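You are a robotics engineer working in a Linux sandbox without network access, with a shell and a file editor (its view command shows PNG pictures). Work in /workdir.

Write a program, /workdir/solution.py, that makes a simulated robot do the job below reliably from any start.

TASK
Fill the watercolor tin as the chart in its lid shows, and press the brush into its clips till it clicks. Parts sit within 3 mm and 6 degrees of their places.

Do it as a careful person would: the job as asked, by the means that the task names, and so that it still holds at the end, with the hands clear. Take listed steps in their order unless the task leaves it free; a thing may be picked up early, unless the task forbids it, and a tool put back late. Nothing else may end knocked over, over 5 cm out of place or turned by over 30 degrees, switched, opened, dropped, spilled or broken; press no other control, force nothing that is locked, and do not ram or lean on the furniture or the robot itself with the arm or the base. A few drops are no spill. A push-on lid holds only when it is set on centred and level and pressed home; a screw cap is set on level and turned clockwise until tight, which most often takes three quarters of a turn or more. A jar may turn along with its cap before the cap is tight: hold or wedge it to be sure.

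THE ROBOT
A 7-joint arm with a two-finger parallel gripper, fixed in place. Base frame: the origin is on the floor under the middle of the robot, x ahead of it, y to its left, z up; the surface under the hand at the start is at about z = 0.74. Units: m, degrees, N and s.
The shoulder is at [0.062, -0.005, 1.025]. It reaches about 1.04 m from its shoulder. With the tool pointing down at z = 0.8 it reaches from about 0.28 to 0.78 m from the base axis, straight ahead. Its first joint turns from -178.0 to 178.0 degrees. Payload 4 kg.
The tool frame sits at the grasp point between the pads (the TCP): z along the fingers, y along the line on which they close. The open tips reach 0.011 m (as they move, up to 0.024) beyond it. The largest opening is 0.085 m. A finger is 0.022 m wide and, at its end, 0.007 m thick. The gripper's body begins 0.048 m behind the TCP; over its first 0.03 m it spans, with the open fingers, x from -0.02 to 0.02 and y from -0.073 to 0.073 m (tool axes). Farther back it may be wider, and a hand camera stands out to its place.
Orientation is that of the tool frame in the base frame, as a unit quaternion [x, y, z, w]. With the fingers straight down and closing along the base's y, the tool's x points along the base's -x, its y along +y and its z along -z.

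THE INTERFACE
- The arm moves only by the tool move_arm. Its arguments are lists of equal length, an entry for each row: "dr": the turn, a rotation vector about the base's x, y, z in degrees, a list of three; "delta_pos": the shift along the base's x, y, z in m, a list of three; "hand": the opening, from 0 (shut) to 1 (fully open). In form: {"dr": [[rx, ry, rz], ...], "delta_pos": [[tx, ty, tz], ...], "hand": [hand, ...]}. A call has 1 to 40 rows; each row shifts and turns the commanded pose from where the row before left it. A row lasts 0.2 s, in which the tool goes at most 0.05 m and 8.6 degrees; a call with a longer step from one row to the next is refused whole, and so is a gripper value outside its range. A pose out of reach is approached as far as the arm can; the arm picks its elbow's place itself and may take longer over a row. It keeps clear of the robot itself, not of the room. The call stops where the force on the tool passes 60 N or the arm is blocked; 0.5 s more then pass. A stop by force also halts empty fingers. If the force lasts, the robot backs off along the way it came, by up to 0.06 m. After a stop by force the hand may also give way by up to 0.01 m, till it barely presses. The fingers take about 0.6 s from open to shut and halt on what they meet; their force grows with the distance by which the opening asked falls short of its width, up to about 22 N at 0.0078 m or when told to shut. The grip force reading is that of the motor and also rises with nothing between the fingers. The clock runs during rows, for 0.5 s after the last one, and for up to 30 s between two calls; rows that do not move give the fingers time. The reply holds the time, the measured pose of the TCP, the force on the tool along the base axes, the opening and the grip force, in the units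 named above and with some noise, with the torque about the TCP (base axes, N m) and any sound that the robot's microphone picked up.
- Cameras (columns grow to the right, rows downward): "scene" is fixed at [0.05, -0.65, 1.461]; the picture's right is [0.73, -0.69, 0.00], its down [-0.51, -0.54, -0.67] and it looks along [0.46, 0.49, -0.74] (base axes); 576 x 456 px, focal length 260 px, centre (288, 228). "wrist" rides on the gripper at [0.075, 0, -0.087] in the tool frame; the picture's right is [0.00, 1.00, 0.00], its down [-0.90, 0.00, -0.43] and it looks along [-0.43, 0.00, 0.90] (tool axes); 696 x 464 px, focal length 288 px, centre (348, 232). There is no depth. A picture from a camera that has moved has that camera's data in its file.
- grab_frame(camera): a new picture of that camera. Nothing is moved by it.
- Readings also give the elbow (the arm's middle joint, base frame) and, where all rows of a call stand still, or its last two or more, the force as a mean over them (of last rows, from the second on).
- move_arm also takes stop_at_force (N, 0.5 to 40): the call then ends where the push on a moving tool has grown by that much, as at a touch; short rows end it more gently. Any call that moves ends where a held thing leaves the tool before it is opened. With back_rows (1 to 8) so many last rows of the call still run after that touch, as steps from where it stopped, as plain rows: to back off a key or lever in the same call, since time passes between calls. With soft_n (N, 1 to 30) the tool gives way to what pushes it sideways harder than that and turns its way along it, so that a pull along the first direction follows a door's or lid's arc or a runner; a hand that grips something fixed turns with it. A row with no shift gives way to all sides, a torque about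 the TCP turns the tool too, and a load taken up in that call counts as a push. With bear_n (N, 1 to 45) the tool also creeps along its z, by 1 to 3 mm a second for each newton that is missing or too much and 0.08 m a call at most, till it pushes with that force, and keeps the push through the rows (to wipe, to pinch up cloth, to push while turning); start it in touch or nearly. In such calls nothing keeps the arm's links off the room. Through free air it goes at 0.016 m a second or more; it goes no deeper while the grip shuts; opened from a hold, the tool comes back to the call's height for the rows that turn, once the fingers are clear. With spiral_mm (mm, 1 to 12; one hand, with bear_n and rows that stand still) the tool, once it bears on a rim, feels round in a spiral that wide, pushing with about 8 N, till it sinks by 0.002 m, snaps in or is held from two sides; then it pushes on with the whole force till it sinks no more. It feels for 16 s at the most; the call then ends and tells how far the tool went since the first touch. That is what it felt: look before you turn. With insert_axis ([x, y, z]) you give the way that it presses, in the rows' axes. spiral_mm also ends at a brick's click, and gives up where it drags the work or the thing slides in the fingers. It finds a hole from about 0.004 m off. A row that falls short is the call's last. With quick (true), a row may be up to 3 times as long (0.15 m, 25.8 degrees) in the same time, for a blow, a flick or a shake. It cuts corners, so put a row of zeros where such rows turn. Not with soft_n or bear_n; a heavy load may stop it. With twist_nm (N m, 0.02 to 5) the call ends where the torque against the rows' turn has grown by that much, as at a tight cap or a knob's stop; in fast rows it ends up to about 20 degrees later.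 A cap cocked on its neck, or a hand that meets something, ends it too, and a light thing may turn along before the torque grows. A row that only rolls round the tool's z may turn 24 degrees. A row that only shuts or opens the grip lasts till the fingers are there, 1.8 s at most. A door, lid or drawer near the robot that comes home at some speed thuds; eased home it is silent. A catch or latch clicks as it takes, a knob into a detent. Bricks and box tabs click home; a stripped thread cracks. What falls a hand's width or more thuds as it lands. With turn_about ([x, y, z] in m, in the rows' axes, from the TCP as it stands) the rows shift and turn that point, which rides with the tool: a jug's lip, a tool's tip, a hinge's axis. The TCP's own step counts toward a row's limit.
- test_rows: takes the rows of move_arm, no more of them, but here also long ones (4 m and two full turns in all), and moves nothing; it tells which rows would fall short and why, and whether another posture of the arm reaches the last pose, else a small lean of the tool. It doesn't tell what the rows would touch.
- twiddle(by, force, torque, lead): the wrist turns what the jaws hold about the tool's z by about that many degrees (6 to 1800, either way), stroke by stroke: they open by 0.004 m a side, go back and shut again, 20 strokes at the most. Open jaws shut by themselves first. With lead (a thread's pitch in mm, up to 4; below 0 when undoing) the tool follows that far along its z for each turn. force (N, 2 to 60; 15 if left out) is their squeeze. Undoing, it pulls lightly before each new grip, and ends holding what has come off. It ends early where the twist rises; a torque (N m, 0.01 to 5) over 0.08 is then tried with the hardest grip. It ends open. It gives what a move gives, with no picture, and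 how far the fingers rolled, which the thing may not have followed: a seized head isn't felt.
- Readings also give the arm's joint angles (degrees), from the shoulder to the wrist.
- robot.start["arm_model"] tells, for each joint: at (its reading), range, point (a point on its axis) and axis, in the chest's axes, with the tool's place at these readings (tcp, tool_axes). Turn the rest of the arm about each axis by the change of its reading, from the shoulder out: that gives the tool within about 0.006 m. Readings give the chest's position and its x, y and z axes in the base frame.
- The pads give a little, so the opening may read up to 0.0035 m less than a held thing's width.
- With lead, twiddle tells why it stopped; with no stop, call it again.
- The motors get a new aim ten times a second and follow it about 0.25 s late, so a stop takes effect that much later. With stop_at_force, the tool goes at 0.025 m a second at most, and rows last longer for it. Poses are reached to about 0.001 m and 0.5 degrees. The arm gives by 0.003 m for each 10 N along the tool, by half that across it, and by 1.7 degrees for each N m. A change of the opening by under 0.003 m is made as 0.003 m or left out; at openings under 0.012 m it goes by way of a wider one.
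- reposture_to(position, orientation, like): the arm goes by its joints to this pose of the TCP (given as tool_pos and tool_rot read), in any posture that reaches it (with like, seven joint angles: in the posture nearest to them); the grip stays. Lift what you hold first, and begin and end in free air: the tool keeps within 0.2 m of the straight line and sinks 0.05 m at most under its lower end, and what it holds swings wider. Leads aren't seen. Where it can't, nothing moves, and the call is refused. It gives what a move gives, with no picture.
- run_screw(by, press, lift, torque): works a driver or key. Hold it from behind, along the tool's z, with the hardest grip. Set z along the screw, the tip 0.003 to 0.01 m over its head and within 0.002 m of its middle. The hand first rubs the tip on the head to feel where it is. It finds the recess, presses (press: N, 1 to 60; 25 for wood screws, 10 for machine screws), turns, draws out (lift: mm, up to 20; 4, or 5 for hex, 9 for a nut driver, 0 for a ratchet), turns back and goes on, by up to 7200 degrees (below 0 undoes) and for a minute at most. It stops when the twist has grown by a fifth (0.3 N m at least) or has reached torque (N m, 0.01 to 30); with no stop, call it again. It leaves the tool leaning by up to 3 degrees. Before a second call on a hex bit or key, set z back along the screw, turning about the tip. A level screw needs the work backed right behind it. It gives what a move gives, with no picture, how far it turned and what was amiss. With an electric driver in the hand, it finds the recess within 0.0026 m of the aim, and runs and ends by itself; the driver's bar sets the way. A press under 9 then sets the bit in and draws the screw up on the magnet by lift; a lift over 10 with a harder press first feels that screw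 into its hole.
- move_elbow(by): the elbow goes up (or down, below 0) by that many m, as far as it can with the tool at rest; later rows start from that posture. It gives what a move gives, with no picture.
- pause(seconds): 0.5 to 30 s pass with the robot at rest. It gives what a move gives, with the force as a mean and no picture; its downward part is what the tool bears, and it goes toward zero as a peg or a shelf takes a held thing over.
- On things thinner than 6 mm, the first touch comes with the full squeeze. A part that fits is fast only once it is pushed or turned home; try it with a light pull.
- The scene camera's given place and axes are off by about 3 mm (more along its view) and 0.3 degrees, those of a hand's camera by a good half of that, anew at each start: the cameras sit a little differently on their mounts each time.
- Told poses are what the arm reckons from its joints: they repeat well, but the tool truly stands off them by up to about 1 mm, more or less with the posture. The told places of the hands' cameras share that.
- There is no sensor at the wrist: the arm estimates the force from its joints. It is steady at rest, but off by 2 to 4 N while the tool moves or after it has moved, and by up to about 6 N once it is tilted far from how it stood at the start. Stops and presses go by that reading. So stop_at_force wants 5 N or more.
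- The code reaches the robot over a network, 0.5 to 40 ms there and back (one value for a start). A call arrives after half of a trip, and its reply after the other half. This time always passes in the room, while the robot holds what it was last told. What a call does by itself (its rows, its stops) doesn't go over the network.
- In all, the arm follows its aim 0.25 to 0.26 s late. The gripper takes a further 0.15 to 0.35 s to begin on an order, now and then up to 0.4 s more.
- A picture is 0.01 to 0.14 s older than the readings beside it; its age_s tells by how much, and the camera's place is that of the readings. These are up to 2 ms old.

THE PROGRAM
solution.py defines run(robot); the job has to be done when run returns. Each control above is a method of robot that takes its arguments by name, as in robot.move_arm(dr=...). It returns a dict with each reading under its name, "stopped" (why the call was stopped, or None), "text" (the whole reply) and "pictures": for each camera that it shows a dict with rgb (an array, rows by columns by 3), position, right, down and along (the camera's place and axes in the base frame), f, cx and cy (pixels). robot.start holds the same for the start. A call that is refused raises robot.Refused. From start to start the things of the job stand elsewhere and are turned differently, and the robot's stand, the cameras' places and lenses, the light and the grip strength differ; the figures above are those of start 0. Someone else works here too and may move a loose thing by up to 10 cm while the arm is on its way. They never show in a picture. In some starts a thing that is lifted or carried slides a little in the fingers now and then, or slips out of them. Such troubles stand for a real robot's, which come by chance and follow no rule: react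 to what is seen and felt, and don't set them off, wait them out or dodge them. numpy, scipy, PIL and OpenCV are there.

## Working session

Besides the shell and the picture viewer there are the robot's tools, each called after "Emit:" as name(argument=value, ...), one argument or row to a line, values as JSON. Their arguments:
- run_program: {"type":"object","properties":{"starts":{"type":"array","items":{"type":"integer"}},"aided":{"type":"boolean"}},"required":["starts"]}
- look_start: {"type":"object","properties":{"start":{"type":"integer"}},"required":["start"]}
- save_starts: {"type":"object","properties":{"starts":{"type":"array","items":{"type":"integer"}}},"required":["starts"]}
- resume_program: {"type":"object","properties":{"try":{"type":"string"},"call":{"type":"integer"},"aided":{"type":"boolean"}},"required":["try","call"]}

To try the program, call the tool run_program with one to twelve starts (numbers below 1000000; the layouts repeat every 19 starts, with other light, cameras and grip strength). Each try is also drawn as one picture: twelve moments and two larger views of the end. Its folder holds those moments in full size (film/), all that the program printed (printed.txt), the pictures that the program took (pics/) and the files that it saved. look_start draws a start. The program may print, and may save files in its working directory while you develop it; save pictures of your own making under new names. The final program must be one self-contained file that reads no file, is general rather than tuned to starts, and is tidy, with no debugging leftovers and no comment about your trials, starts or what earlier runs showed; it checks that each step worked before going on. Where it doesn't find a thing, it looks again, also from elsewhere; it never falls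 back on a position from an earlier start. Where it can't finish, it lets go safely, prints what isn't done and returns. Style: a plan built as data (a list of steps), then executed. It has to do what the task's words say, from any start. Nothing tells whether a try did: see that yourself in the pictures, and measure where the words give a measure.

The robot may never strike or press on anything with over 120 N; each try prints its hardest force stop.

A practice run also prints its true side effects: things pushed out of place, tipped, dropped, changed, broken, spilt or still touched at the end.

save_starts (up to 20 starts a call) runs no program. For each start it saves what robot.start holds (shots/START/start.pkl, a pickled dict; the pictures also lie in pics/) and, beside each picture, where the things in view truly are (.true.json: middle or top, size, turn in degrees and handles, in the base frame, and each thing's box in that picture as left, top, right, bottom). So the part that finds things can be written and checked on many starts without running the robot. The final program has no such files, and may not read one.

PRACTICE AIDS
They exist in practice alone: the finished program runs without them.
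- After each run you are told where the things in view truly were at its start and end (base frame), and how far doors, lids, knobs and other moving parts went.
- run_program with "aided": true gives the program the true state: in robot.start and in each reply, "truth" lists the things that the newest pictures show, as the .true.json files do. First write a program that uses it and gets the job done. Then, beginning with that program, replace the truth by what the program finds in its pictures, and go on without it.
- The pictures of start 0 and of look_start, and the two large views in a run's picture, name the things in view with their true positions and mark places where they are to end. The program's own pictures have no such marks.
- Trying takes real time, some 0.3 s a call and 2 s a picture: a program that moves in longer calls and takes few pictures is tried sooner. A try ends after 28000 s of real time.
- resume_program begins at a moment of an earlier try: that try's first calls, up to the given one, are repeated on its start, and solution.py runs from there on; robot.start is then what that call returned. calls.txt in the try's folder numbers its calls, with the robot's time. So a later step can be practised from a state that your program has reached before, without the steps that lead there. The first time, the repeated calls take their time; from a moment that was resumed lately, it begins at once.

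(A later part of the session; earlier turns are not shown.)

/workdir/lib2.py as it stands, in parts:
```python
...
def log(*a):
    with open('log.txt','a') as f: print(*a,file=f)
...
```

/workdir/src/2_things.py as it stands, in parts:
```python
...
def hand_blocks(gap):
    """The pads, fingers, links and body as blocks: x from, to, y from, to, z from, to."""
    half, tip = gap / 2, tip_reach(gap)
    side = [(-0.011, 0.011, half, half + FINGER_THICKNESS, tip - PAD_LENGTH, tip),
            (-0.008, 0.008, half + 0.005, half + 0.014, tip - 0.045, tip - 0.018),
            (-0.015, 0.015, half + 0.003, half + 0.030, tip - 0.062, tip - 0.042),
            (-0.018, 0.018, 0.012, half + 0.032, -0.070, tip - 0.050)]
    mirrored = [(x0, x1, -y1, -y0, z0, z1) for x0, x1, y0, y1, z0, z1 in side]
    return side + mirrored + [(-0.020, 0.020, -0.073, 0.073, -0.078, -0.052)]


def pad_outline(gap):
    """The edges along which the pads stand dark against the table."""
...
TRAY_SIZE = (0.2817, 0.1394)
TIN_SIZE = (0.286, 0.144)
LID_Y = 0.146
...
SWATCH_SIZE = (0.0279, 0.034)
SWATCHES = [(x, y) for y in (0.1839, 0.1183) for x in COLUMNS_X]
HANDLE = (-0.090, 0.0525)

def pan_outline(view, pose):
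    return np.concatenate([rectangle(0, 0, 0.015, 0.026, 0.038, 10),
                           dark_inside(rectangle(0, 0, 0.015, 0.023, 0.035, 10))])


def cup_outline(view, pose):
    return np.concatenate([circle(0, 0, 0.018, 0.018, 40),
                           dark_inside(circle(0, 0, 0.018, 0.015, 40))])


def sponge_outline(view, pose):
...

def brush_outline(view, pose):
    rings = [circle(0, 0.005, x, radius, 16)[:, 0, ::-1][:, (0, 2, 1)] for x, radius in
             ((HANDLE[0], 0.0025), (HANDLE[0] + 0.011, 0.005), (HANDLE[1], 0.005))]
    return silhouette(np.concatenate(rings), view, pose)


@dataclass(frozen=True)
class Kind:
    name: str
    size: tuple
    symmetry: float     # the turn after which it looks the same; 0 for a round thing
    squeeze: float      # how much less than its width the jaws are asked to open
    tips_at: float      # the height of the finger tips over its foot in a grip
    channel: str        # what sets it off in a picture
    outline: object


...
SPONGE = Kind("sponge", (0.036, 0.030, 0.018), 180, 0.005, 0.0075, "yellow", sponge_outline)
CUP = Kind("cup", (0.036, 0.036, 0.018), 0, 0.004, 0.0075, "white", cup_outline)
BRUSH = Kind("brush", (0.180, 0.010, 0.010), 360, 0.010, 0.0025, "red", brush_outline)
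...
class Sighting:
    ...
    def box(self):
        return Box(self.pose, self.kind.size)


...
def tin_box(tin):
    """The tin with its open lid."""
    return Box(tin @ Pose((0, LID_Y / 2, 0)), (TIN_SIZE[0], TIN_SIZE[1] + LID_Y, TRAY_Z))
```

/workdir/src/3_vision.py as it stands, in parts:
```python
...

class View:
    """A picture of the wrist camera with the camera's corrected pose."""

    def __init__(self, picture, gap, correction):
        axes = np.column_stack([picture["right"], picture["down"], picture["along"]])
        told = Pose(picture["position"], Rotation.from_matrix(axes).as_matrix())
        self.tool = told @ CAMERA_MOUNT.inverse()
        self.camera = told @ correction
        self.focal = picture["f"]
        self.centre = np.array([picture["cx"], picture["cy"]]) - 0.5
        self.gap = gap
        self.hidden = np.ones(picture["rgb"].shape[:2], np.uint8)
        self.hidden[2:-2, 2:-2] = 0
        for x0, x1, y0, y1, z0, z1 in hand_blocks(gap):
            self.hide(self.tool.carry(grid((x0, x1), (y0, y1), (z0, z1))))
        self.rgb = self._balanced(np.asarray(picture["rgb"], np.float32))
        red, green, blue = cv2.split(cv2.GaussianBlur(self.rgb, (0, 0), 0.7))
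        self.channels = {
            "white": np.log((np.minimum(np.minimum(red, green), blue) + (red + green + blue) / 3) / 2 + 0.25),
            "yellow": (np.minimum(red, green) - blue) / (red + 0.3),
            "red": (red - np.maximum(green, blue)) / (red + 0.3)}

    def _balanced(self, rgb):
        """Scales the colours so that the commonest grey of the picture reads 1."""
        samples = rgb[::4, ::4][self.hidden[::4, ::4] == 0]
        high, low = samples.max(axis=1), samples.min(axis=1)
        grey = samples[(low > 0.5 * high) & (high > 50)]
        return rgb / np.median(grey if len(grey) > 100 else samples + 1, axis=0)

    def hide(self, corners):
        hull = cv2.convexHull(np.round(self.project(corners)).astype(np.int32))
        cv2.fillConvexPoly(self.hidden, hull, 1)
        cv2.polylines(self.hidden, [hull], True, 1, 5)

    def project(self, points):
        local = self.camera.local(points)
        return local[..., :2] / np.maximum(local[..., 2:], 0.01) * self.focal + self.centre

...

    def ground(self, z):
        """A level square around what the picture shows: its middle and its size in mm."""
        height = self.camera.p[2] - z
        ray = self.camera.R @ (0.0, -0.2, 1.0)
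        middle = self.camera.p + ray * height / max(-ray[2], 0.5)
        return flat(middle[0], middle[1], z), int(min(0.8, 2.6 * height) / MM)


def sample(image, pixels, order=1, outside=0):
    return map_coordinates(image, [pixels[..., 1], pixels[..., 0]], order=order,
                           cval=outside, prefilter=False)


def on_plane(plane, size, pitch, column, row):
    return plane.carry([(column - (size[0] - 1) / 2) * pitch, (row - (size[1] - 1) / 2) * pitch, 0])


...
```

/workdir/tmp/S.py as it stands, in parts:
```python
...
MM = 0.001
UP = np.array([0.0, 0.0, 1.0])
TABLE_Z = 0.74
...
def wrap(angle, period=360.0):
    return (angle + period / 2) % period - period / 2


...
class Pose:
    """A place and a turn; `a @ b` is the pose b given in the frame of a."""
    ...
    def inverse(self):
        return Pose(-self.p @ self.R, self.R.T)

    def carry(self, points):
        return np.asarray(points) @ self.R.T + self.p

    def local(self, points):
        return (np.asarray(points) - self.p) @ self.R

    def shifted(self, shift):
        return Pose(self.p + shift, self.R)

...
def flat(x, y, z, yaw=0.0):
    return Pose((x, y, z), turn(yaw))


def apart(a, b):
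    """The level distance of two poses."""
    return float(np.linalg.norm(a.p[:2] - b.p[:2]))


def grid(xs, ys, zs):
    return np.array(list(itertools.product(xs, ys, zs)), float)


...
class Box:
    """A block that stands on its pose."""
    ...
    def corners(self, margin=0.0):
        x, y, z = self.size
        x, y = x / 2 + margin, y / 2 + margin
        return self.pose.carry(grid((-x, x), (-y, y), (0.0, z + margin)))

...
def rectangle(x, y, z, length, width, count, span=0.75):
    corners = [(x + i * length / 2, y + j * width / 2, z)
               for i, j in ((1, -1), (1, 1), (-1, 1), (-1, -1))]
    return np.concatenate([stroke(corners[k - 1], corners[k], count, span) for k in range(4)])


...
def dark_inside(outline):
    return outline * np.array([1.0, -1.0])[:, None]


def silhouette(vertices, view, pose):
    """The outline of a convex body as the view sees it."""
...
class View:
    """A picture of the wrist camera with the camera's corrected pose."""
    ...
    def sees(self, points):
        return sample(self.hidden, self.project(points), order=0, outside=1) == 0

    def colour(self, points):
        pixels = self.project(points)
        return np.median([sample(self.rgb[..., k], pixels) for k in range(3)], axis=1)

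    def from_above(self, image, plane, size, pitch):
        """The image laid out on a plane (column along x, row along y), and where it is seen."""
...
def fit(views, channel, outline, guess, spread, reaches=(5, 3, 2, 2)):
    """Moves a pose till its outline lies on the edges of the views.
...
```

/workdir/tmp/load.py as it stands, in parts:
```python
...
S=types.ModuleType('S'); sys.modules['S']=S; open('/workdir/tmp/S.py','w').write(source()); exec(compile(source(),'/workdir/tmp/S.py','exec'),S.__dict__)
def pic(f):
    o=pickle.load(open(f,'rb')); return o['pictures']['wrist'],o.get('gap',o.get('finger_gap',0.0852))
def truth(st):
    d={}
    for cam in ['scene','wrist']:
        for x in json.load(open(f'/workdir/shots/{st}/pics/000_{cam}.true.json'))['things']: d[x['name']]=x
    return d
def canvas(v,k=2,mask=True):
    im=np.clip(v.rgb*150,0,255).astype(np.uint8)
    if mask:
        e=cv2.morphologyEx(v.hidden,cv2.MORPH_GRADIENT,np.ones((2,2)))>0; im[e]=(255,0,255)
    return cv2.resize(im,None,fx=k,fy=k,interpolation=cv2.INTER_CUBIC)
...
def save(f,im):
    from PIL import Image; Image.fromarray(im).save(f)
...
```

View /workdir/tmp/a.png

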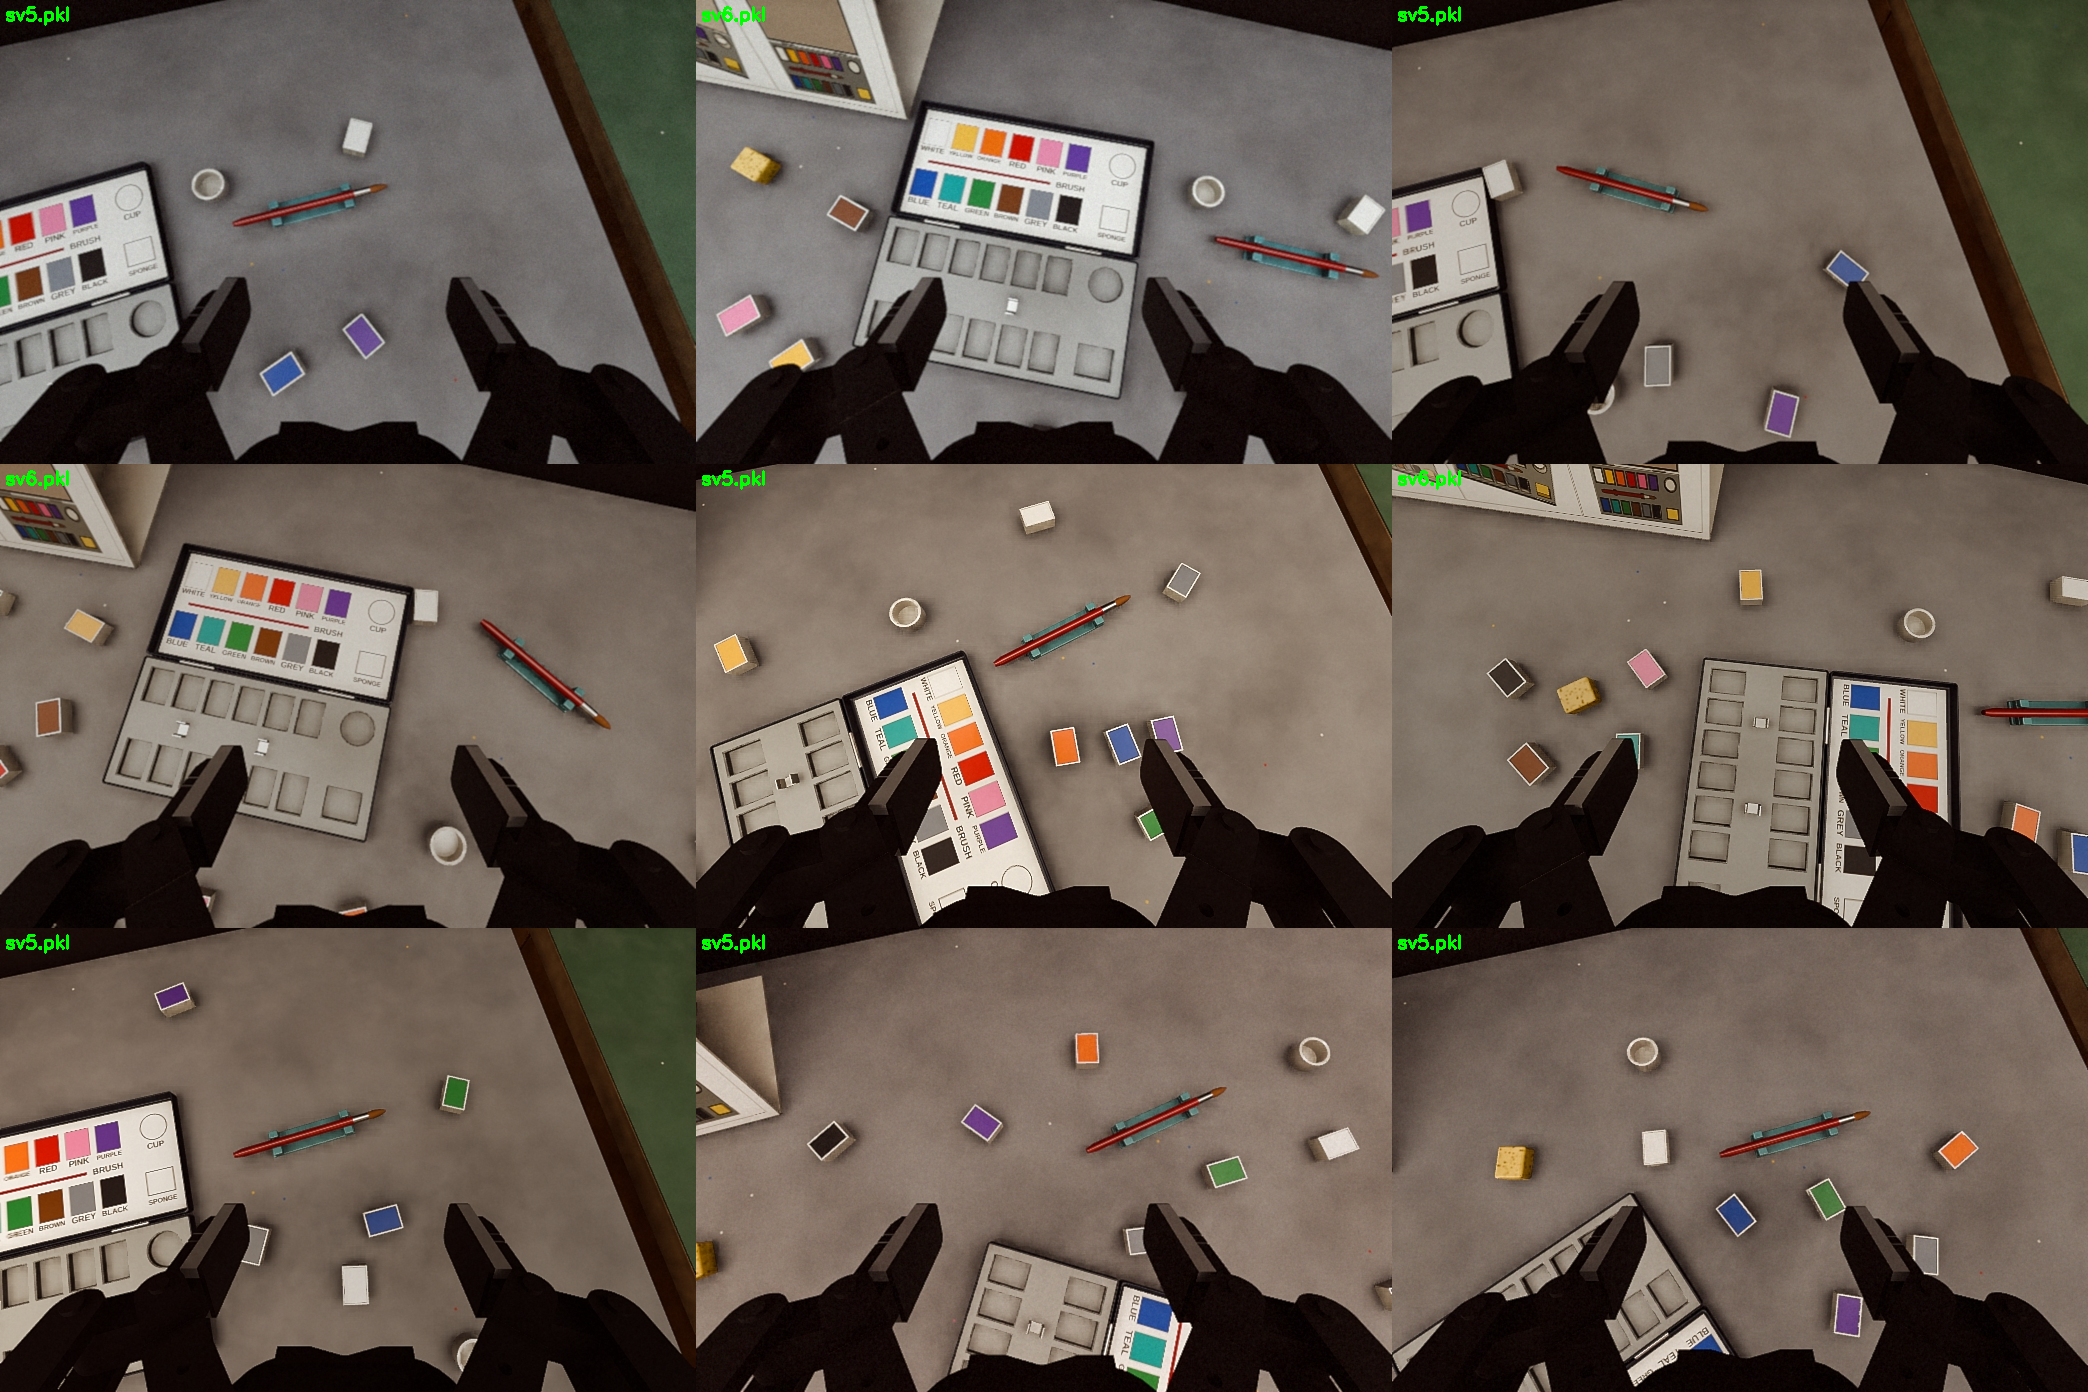

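```bash
cd /workdir; cat > src/4_finding.py <<'EOF'


# ---------------------------------------------------------------- finding things

def calibrate(pictures, gap):
    """Finds how the camera sits on its mount from where the open pads appear."""
    views = [View(picture, gap, Pose()) for picture in pictures]
    view = views[0]
    view.hidden[:] = 0
    view.channels["white"] = np.median([v.channels["white"] for v in views], axis=0)
    hand, quality = fit([view], "white", lambda *_: pad_outline(gap), view.tool,
                        (3, 3, 3, 0.25, 0.25, 0.25), (9, 6, 4, 2, 2))
    if quality < 0.6:
        return Pose()
    return view.camera.inverse() @ view.tool @ hand.inverse() @ view.camera


MAP_PLANE, MAP_SIZE, MAP_PITCH = flat(0.62, 0.08, TABLE_Z + 0.006), (280, 500), 0.003


def table_map(views):
    """The brightness of the table from above, the median of all views; the bare top reads 0."""
    layers = []
    for view in views:
        laid, seen = view.from_above(view.channels["white"] - math.log(1.25), MAP_PLANE, MAP_SIZE, MAP_PITCH)
        layers.append(np.ma.masked_array(laid, ~seen))
    return np.ma.median(np.ma.stack(layers), axis=0).filled(0).astype(np.float32)
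EOF
cd tmp; cat >> load.py <<'EOF'
SETS={int(r.split('start')[1]):r for r in sorted(glob.glob('/workdir/runs/00[46]_start*'))}
def survey(st):
    pics=[pic(f)[0] for f in sorted(glob.glob(SETS[st]+'/sv*.pkl'))]; gap=0.0851
    c=S.calibrate(pics,gap); return [S.View(p,gap,c) for p in pics],c
def struth(st):
    d=truth(st)
    for f in sorted(glob.glob(SETS[st]+'/sv*.pkl')):
        for x in pickle.load(open(f,'rb')).get('truth',[]): d[x['name']]=x
    return d
np.set_printoptions(suppress=True,linewidth=200)
EOF
cat > t2.py <<'EOF'
from load import *
ims=[]
for st in SETS:
    vs,c=survey(st); m=S.table_map(vs); ims.append(np.clip(m*200+110,0,255).astype(np.uint8).T[::-1,::-1])
save('a.png',np.vstack([np.hstack(ims[:3]),np.hstack(ims[3:6]),np.hstack(ims[6:]+[ims[0]*0])]))
EOF
python3 t2.py
```

```text
(no output)
```

View /workdir/tmp/a.png

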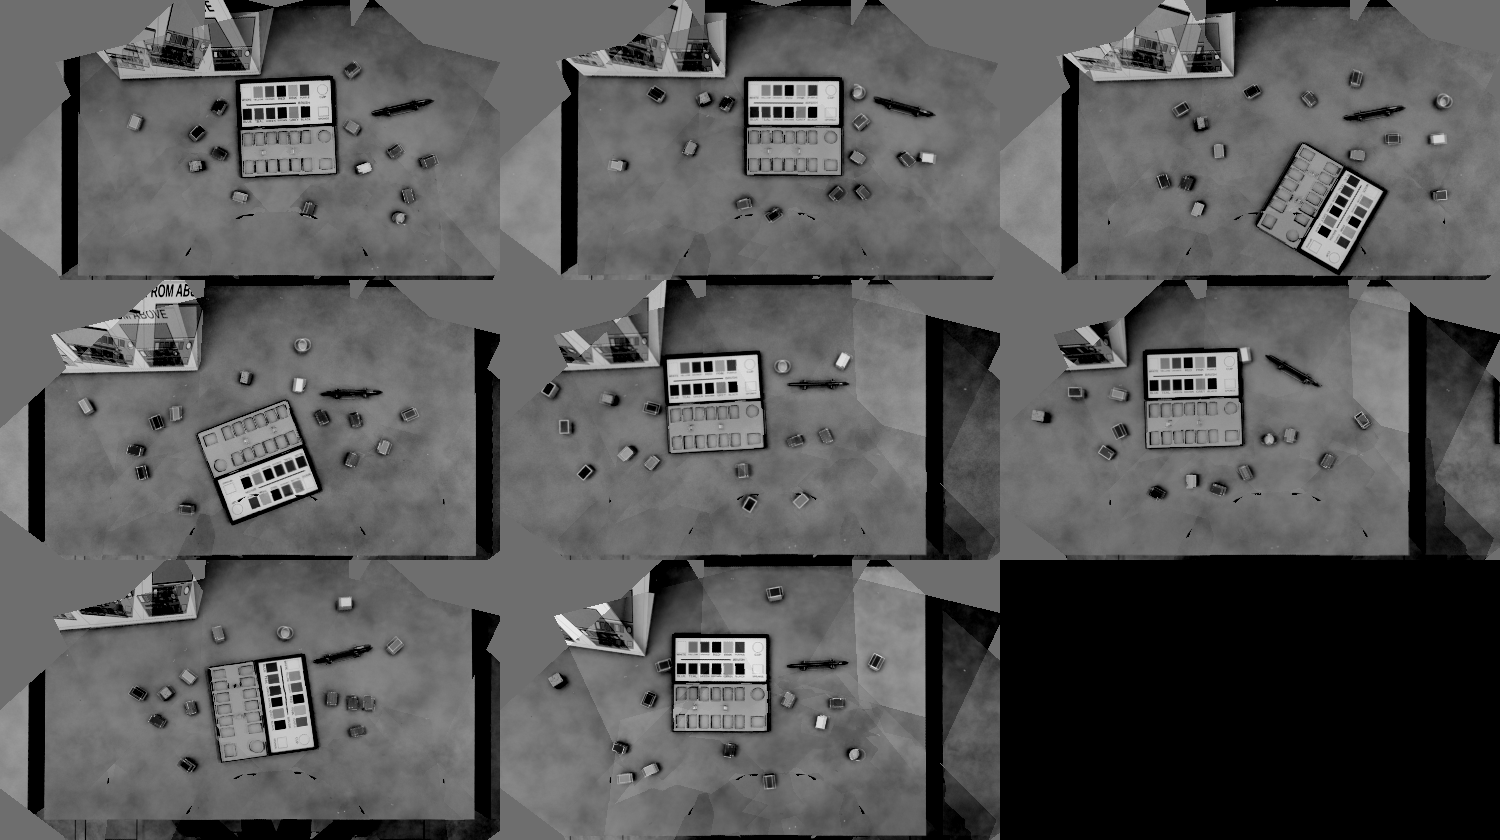

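```bash
cd /workdir/tmp; cat > t3.py <<'EOF'
from load import *
for st in (0,2,9,16):
    T=struth(st); t=T['watercolor tin']; tin=S.flat(*t['centre'][:2],0.74,t['yaw'])
    for f in sorted(glob.glob(SETS[st]+'/sv*.pkl'))+sorted(glob.glob(SETS[st]+'/tin*.pkl'))[:4]:
        p,gap=pic(f); v=S.View(p,gap,S.Pose()); bal=np.median(p['rgb'].reshape(-1,3)[::50]/np.maximum(v.rgb.reshape(-1,3)[::50],1e-6),axis=0)
        v.rgb=p['rgb'].astype(float); out=[]
        for P in (tin.carry(S.grid(np.linspace(-.05,0,5),(-.01,0,.01),(0.012,))),tin.carry(S.grid(np.linspace(.08,.09,3),np.linspace(.12,.2,9),(0.004,))),S.grid(np.linspace(.4,.7,9),np.linspace(-.3,-.2,3),(0.74,))):
            s=v.sees(P); out.append(np.round(v.colour(P[s])) if s.sum()>8 else '-')
        print(st,f.split('/')[-1],np.round(bal),*out)
EOF
python3 t3.py
```

```text
0 sv0.pkl [164. 130. 108.] [211. 182. 159.] - -
0 sv1.pkl [155. 124. 106.] [187. 161. 143.] - [151. 120. 102.]
0 sv2.pkl [147. 117.  99.] [181. 156. 138.] - [136. 106.  91.]
0 sv3.pkl [146. 116.  99.] [193. 166. 145.] - [157. 127. 108.]
0 sv4.pkl [144. 114.  97.] - [245. 219. 202.] [154. 125. 106.]
0 sv5.pkl [154. 122. 103.] - [254. 228. 210.] [154. 121. 102.]
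0 sv6.pkl [145. 115.  98.] - [233. 209. 193.] -
0 sv7.pkl [168. 136. 115.] - - -
0 tin0.pkl [162. 129. 110.] [172. 140. 116.] [242. 216. 199.] [155. 123. 105.]
0 tin1.pkl [158. 126. 108.] [183. 156. 136.] - [143. 113.  96.]
0 tin2.pkl [141. 113.  96.] - [214. 192. 175.] -
0 tin3.pkl [179. 145. 124.] [187. 153. 129.] [255. 234. 215.] -
2 sv0.pkl [132. 127. 122.] [163. 162. 159.] - -
2 sv1.pkl [119. 116. 114.] [149. 150. 147.] - [118. 114. 113.]
2 sv2.pkl [114. 110. 109.] [150. 150. 148.] - [111. 106. 106.]
2 sv3.pkl [115. 111. 109.] - - [123. 120. 118.]
2 sv4.pkl [83. 91. 74.] - - [118. 115. 113.]
2 sv5.pkl [107. 103. 102.] - [206. 207. 203.] [111. 107. 107.]
2 sv6.pkl [127. 123. 121.] [172. 174. 169.] [227. 228. 225.] -
2 sv7.pkl [131. 128. 126.] [168. 169. 166.] [222. 222. 219.] -
2 tin0.pkl [128. 124. 123.] [157. 158. 153.] [200. 200. 196.] -
2 tin1.pkl [127. 123. 121.] - [204. 204. 201.] -
2 tin2.pkl [123. 119. 117.] [107.  99.  95.] - -
2 tin3.pkl [129. 125. 124.] [167. 166. 162.] - -
9 sv0.pkl [139. 121. 105.] [159. 147. 132.] - -
9 sv1.pkl [121. 106.  92.] [160. 149. 134.] - [108.  93.  80.]
9 sv2.pkl [124. 107.  94.] [189. 177. 160.] - [118. 102.  88.]
9 sv3.pkl [122. 105.  91.] - - [131. 114.  99.]
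9 sv4.pkl [87. 88. 65.] - - [133. 115.  99.]
9 sv5.pkl [114.  97.  85.] - [229. 220. 210.] [109.  92.  80.]
9 sv6.pkl [111.  96.  83.] [151. 140. 125.] [197. 190. 181.] -
9 sv7.pkl [144. 126. 111.] - - -
9 tin0.pkl [128. 111.  97.] [155. 144. 128.] [215. 206. 194.] -
9 tin1.pkl [140. 122. 105.] - [246. 235. 223.] -
9 tin2.pkl [121. 106.  92.] [112.  94.  78.] - -
9 tin3.pkl [131. 115. 100.] [153. 142. 128.] - -
16 sv0.pkl [144. 127. 112.] [171. 157. 144.] - -
16 sv1.pkl [122. 108.  97.] [156. 146. 133.] [204. 193. 184.] [116. 101.  92.]
16 sv2.pkl [111.  97.  88.] [148. 138. 126.] [193. 184. 173.] [107.  94.  83.]
16 sv3.pkl [119. 104.  93.] [162. 150. 138.] - [126. 111.  99.]
16 sv4.pkl [114.  99.  88.] - - [110.  91.  80.]
16 sv5.pkl [120. 104.  93.] - - [122. 110.  95.]
16 sv6.pkl [118. 103.  92.] [154. 142. 129.] - -
16 sv7.pkl [134. 117. 105.] - - -
16 tin0.pkl [121. 106.  95.] [127. 112.  98.] [216. 205. 194.] -
16 tin1.pkl [113.  98.  87.] - [203. 193. 182.] -
16 tin2.pkl [118. 102.  90.] [163. 149. 132.] - -
16 tin3.pkl [129. 113. 101.] [149. 134. 121.] - -
```

```bash
cd /workdir; python3 - <<'EOF'
f='src/3_vision.py'; s=open(f).read()
s=s.replace('''class View:
    """A picture of the wrist camera with the camera's corrected pose."""

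    def __init__(self, picture, gap, correction):''','''@dataclass
class Calibration:
    correction: Pose    # the camera's true pose in its told one
    grey: np.ndarray    # the colour that the table has in the pictures


class View:
    """A picture of the wrist camera with the camera's corrected pose; the table's colour reads 1."""

    def __init__(self, picture, gap, calibration):''')
s=s.replace("told @ correction","told @ calibration.correction")
s=s.replace('self._balanced(np.asarray(picture["rgb"], np.float32))','(np.asarray(picture["rgb"]) / calibration.grey).astype(np.float32)')
a=s.index('    def _balanced'); b=s.index('    def hide')
s=s[:a]+s[b:]
open(f,'w').write(s)
f='src/4_finding.py'; s=open(f).read()
a=s.index('def calibrate'); b=s.index('MAP_PLANE,')
s=s[:a]+'''def calibrate(pictures, gap):
    """Takes the table's colour, and the camera's seat from where the open pads appear."""
    still = np.median([picture["rgb"] for picture in pictures], axis=0)
    grey = np.median(still[:len(still) // 2], axis=(0, 1)) + 1
    view = View({**pictures[0], "rgb": still}, gap, Calibration(Pose(), grey))
    view.hidden[:] = 0
    hand, quality = fit([view], "white", lambda *_: pad_outline(gap), view.tool,
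                        (3, 3, 3, 0.25, 0.25, 0.25), (9, 6, 4, 2, 2))
    correction = view.camera.inverse() @ view.tool @ hand.inverse() @ view.camera
    return Calibration(correction if quality > 0.6 else Pose(), grey)


'''+s[b:]
open(f,'w').write(s)
f='src/2_things.py'; s=open(f).read()
s=s.replace("(-0.008, 0.008, half + 0.005, half + 0.014, tip - 0.045, tip - 0.018)","(-0.008, 0.008, half + 0.005, half + 0.017, tip - 0.045, tip - 0.012)")
open(f,'w').write(s)
EOF
cd tmp; ls ../runs/005_start0 | tr '\n' ' '; cat > t4.py <<'EOF'
from load import *
SETS[0]='/workdir/runs/004_start0'
vs,c=survey(0); print(c.correction.p,c.grey)
ims=[canvas(vs[1],1)]
for n in ['redpan_a','redpan_c','redpan_d','yellowsponge_d','smallcup_d','br_d','br_f','smallcup_f']:
    p,g=pic(f'/workdir/runs/005_start0/{n}.pkl'); v=S.View(p,g,c); ims.append(canvas(v,1)); print(n,g)
save('a.png',np.vstack([np.hstack(ims[k:k+3]) for k in (0,3,6)]))
EOF
python3 t4.py
```

```text
br_a.pkl br_b.pkl br_c.pkl br_d.pkl br_e.pkl br_f.pkl br_g.pkl br_h.pkl calls.txt film film.png log.txt pics printed.txt redpan_a.pkl redpan_b.pkl redpan_c.pkl redpan_d.pkl redpan_e.pkl redpan_f.pkl smallcup_a.pkl smallcup_b.pkl smallcup_c.pkl smallcup_d.pkl smallcup_e.pkl smallcup_f.pkl solution.py yellowpan_a.pkl yellowpan_b.pkl yellowpan_c.pkl yellowpan_d.pkl yellowpan_e.pkl yellowpan_f.pkl yellowsponge_a.pkl yellowsponge_b.pkl yellowsponge_c.pkl yellowsponge_d.pkl yellowsponge_e.pkl yellowsponge_f.pkl [ 0.00003653 -0.00052844  0.00092264] [149.5 119.  100.5]
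redpan_a 0.0541
redpan_c 0.038
redpan_d 0.038
yellowsponge_d 0.0267
smallcup_d 0.034
br_d 0.0099
br_f 0.0099
smallcup_f 0.0439
```

View /workdir/tmp/a.png

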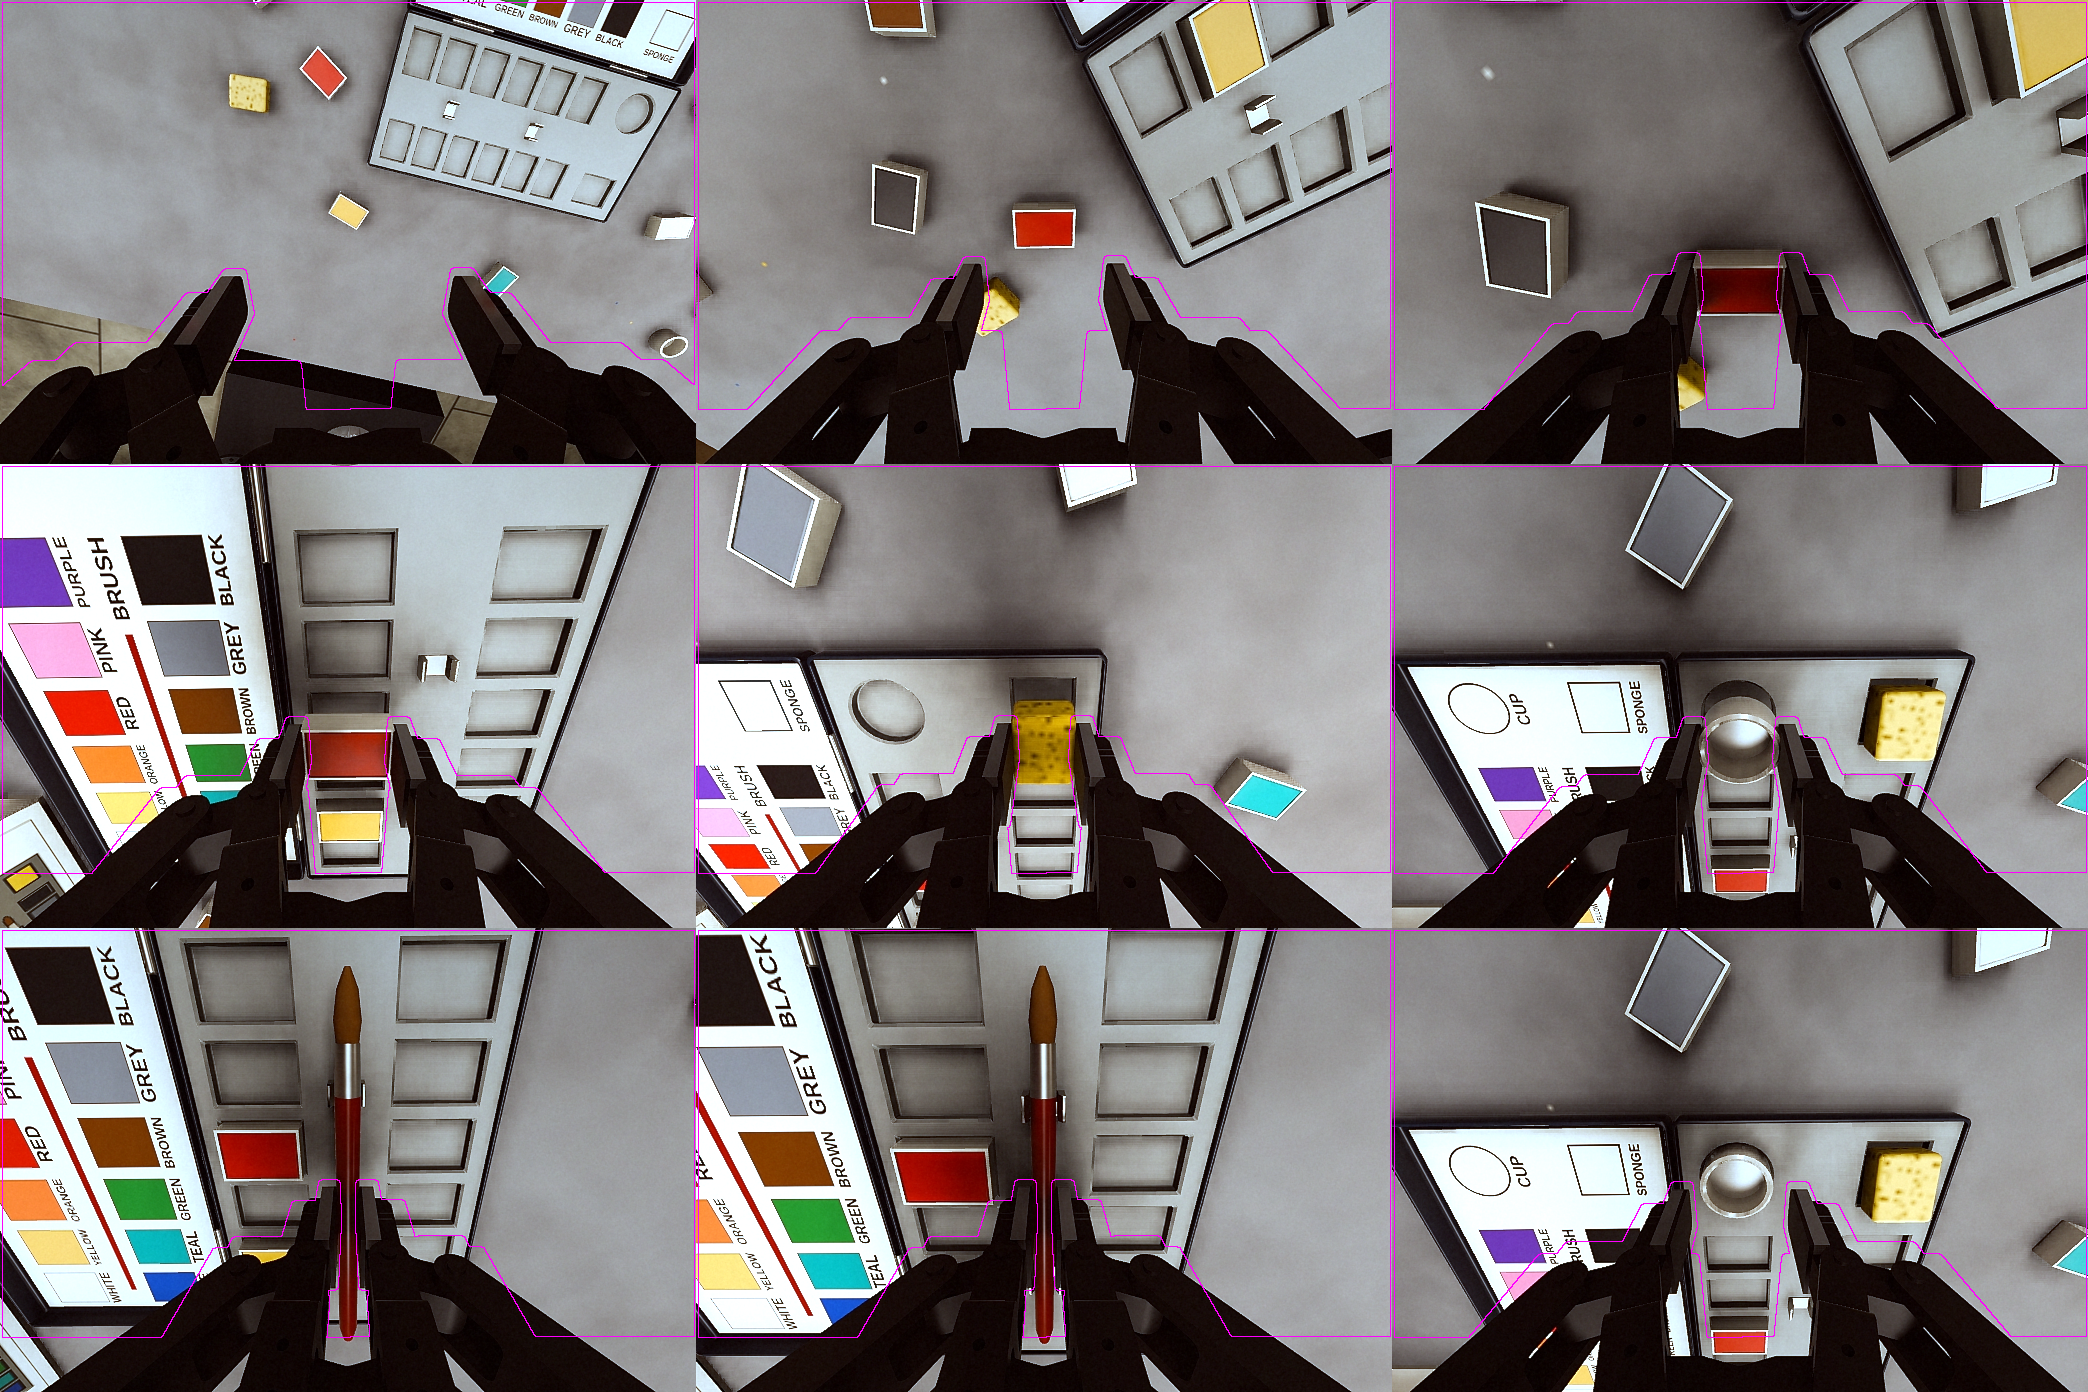

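```bash
cd /workdir; python3 - <<'EOF'
f='src/3_vision.py'; s=open(f).read()
s=s.replace("def __init__(self, picture, gap, calibration):","def __init__(self, picture, calibration):")
s=s.replace("        self.gap = gap\n","")
s=s.replace('''        for x0, x1, y0, y1, z0, z1 in hand_blocks(gap):
            self.hide(self.tool.carry(grid((x0, x1), (y0, y1), (z0, z1))))
''','')
s=s.replace('''    def project(self''','''    def without_hand(self, gap):
        for x0, x1, y0, y1, z0, z1 in hand_blocks(gap):
            self.hide(self.tool.carry(grid((x0, x1), (y0, y1), (z0, z1))))
        return self

    def project(self''')
open(f,'w').write(s)
f='src/2_things.py'; s=open(f).read()
a=s.index('def pan_outline'); b=s.index('def cup_outline')
s=s[:a]+'''def pan_outline(view, pose):
    """The rim. Where the camera sees its inner wall, the paint begins lower down."""
    inner = dark_inside(rectangle(0, 0, 0.015, 0.023, 0.035, 10))
    sight = pose.local(view.camera.p) - inner[:, 0]
    inner[(np.cross(inner[:, 1], UP) * sight).sum(axis=1) > 0, 0, 2] -= RECESS
    return np.concatenate([rectangle(0, 0, 0.015, 0.026, 0.038, 10), inner])
RECESS=0.001


'''+s[b:]
a=s.index('def brush_outline'); b=s.index('@dataclass(frozen')
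s=s[:a]+'''def brush_outline(view, pose):
    """The red handle."""
    angle = np.arange(16) * np.pi / 8
    rings = [np.c_[np.full(16, x), radius * np.cos(angle), 0.005 + radius * np.sin(angle)]
             for x, radius in ((HANDLE[0], 0.0025), (HANDLE[0] + 0.011, 0.005), (HANDLE[1], 0.005))]
    return silhouette(np.concatenate(rings), view, pose)


'''+s[b:]
open(f,'w').write(s)
EOF
cat > src/4_finding.py <<'EOF'


# ---------------------------------------------------------------- finding things

MAP_PLANE, MAP_SIZE, MAP_PITCH = flat(0.62, 0.08, TABLE_Z + 0.006), (280, 540), 0.003


def calibrate(pictures, gap):
    """Takes the table's colour, and the camera's seat from where the open pads appear."""
    still = np.median([picture["rgb"] for picture in pictures], axis=0)
    grey = np.median(still[:len(still) // 2], axis=(0, 1)) + 1
    view = View({**pictures[0], "rgb": still}, Calibration(Pose(), grey))
    hand, quality = fit([view], "white", lambda *_: pad_outline(gap), view.tool,
                        (3, 3, 3, 0.25, 0.25, 0.25), (9, 6, 4, 2, 2))
    correction = view.camera.inverse() @ view.tool @ hand.inverse() @ view.camera
    return Calibration(correction if quality > 0.6 else Pose(), grey)


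def table_map(views):
    """The table's brightness from above, the median of the views; the bare top reads 0."""
    layers = []
    for view in views:
        laid, seen = view.from_above(view.channels["white"], MAP_PLANE, MAP_SIZE, MAP_PITCH)
        layers.append(np.ma.masked_array(laid - math.log(1.25), ~seen))
    return np.ma.median(np.ma.stack(layers), axis=0).filled(0).astype(np.float32)


def paint(image, plane, pitch, box, value):
    """Fills a box's footprint in an image that lies on a plane."""
    cells = plane.local(box.corners())[:, :2] / pitch + (np.array(image.shape[::-1]) - 1) / 2
    cv2.fillConvexPoly(image, cv2.convexHull(np.round(cells * 16).astype(np.int32)), value, shift=4)


def find_tin(views, brightness):
    """Matches a sketch of the open tin to the table's map, then fits its edges."""
    patches = [(0, LID_Y / 2, TIN_SIZE[0] + 0.004, TIN_SIZE[1] + LID_Y + 0.004, -0.5),
               (0, 0, *TRAY_SIZE, 0.2), (0, LID_Y, 0.268, 0.126, 0.5)]
    patches += [(x, y, *SWATCH_SIZE, -0.2) for x, y in SWATCHES]
    smooth, size, matches = cv2.GaussianBlur(brightness, (0, 0), 1.5), (141, 141), []
    for yaw in range(0, 360, 4):
        sketch, tin = np.zeros(size, np.float32), flat(0, 0, 0, yaw) @ Pose((0, -LID_Y / 2, 0))
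        for x, y, length, width, value in patches:
            paint(sketch, Pose(), MAP_PITCH, Box(tin @ Pose((x, y, 0)), (length, width, 0)), value)
        scores = cv2.matchTemplate(np.pad(smooth, size[0] // 2), sketch, cv2.TM_CCOEFF)
        _, score, _, cell = cv2.minMaxLoc(scores)
        middle = on_plane(MAP_PLANE, MAP_SIZE, MAP_PITCH, *cell)
        matches.append((score, tin.shifted((middle[0], middle[1], TABLE_Z))))
    guess = max(matches, key=lambda match: match[0])[1]
    return fit(views, "white", tin_outline, guess, (8, 8, 1, 0.2, 0.2, 3), (8, 6, 4, 3, 2))


def find_clutter(brightness, tin):
    """For each cell of the map, how far it is to a large bright thing such as the instruction card."""
    bright = (brightness > 0.22).astype(np.uint8)
    paint(bright, MAP_PLANE, MAP_PITCH, Box(tin_box(tin).pose, np.add(tin_box(tin).size, 0.012)), 0)
    _, labels, stats, _ = cv2.connectedComponentsWithStats(bright)
    large = (stats[:, 2:4].max(axis=1) * MAP_PITCH > 0.09)[labels] & (bright > 0)
    large = cv2.morphologyEx(large.astype(np.uint8), cv2.MORPH_CLOSE, np.ones((31, 31), np.uint8))
    return cv2.distanceTransform(1 - large, cv2.DIST_L2, 5) * MAP_PITCH


def rim_guesses(view, kind, area):
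    """Where a white rim of the kind's size stands out on all four sides."""
    middle, width = area
    length, across, rim, step = (0.033, 0.033, 8, 45) if kind is CUP else (0.0245, 0.0365, 18, 7.5)
    size, peaks = (int(width / MM),) * 2, []
    for yaw in np.arange(0, 90, step):
        plane = flat(middle[0], middle[1], TABLE_Z + kind.size[2], yaw)
        laid, seen = view.from_above(view.channels["white"], plane, size, MM)
        laid[~seen] = 9
        lines = [cv2.blur(laid, (1, rim)), cv2.blur(laid, (rim, 1))]
        for quarter, halves in ((0, (length, across)), (90, (across, length))):
            sides = []
            for axis, line, half in zip((1, 0), lines, np.round(np.array(halves) / 2 / MM).astype(int)):
                for sign in (1, -1):
                    on, out = (np.roll(line, sign * k, axis) for k in (half, half + 3))
                    sides.append(np.where(np.maximum(on, out) < 1, on - out, -1))
            score = np.min(sides, axis=0) + 0.5 * np.mean(sides, axis=0)
            rows, columns = np.nonzero((score > 0.1) & (score >= cv2.dilate(score, np.ones((15, 15)))))
            peaks += [(score[r, c], flat(*on_plane(plane, size, MM, c, r)[:2], TABLE_Z, yaw + quarter))
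                      for r, c in zip(rows, columns)]
    guesses = []
    for _, pose in sorted(peaks, key=lambda peak: -peak[0]):
        if all(apart(pose, other) > 0.012 for other in guesses):
            guesses.append(pose)
    return guesses


def blob_guesses(view, kind, area):
    """Where a patch of the kind's colour has about its size."""
    middle, width = area
    z = TABLE_Z + (0.014 if kind is BRUSH else 0.012)
    plane, size = flat(middle[0], middle[1], z), (int(width / MM),) * 2
    laid, seen = view.from_above(view.channels[kind.channel], plane, size, MM)
    patches = cv2.morphologyEx(((laid > 0.25) & seen).astype(np.uint8), cv2.MORPH_CLOSE, np.ones((3, 3)))
    guesses = []
    for contour in cv2.findContours(patches, cv2.RETR_EXTERNAL, cv2.CHAIN_APPROX_SIMPLE)[0]:
        cell, sides, yaw = cv2.minAreaRect(contour)
        x, y, _ = on_plane(plane, size, MM, *cell)
        long, short, yaw = max(sides), min(sides), yaw + 90 * (sides[1] > sides[0])
        if kind is BRUSH and 120 < long < 195 and 5 < short < 18:
            handle = Pose((-np.mean(HANDLE), 0, -0.005))
            guesses += [flat(x, y, z, yaw + flip) @ handle for flip in (0, 180)]
        if kind is SPONGE and 32 < long < 65 and 26 < short < 55:
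            guesses += [flat(x, y, TABLE_Z, yaw + k) for k in range(0, 180, 30)]
    return guesses


def examine(view, kind, guess, spread, reaches=(4, 3, 2, 2)):
    """Fits a part near a guess and takes its colour."""
    pose, quality = fit([view], kind.channel, kind.outline, guess, spread, reaches)
    middle = pose.carry(grid(np.linspace(-0.007, 0.007, 5), np.linspace(-0.012, 0.012, 7), [kind.size[2]]))
    return Sighting(kind, pose, quality, view.colour(middle))


def find(view, kind, area=None):
    """All parts of a kind that rest on the table in the view, or in a square area of it."""
    guesser = rim_guesses if kind.channel == "white" else blob_guesses
    return [examine(view, kind, guess, (3, 3, 0.7, 0.5, 0.5, 8))
            for guess in guesser(view, kind, area or view.ground())]
EOF
python3 - <<'EOF'
f='/workdir/src/3_vision.py'; s=open(f).read()
a=s.index('    def ground'); b=s.index('def sample')
s=s[:a]+'''    def ground(self):
        """A square of the table around what the picture shows: its middle and its width."""
        height = self.camera.p[2] - TABLE_Z
        ray = self.camera.R @ (0.0, -0.2, 1.0)
        return self.camera.p + ray * height / max(-ray[2], 0.5), min(0.8, 2.6 * height)


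'''+s[b:]
open(f,'w').write(s)
f='/workdir/tmp/load.py'; s=open(f).read()
s=s.replace("[S.View(p,gap,c) for p in pics]","[S.View(p,c).without_hand(gap) for p in pics]")
s+='''
def kind_of(n): return S.PAN if n.endswith('pan') else S.SPONGE if 'sponge' in n else S.CUP if 'cup' in n else S.BRUSH if 'brush' in n and 'rest' not in n else None
'''
open(f,'w').write(s)
EOF
cd tmp; cat > t5.py <<'EOF'
from load import *
import time
ims=[]
for st in SETS:
    vs,c=survey(st); T=struth(st); t0=time.time(); m=S.table_map(vs); tin,q=S.find_tin(vs,m); t=T['watercolor tin']
    print(st,'tin',np.round((tin.p-[*t['centre'][:2],.74])*1000,1),round(S.wrap(tin.yaw-t['yaw']),1),round(tin.tilt,2),round(q,2),round(time.time()-t0,1))
    d=S.find_clutter(m,tin); im=cv2.cvtColor(np.clip(m*200+110,0,255).astype(np.uint8),cv2.COLOR_GRAY2RGB); im[d==0,0]=255
    ims.append(im.transpose(1,0,2)[::-1,::-1])
print(list(T))
save('a.png',np.vstack([np.hstack(ims[:3]),np.hstack(ims[3:6]),np.hstack(ims[6:]+[ims[0]*0])]))
EOF
python3 t5.py
```

```text
0 tin [-0.9  0.7  0.4] 0.3 0.21 0.75 0.5
1 tin [ 0.6 -1.  -0.1] -0.1 0.21 0.69 0.5
12 tin [-0.8  0.1 -0.2] -0.0 0.13 0.83 0.4
16 tin [-0.9 -0.5 -0.6] -0.1 0.05 0.77 0.5
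2 tin [ 1.  -0.1 -1. ] 0.2 0.61 0.68 0.5
4 tin [-0.6 -0.   0. ] -0.3 0.28 0.75 0.5
7 tin [-2.3  0.7  0.1] 0.2 0.13 0.64 0.5
9 tin [-1.  -0.8 -0.8] -0.2 0.17 0.77 0.5
['watercolor tin', 'teal watercolor pan', 'red watercolor pan', 'black watercolor pan', 'yellow watercolor pan', 'pink watercolor pan', 'brown watercolor pan', 'green watercolor pan', 'white watercolor pan', 'purple watercolor pan', 'orange watercolor pan', 'grey watercolor pan', 'blue watercolor pan', 'small mixing cup', 'yellow lifting sponge', 'watercolor brush']
```

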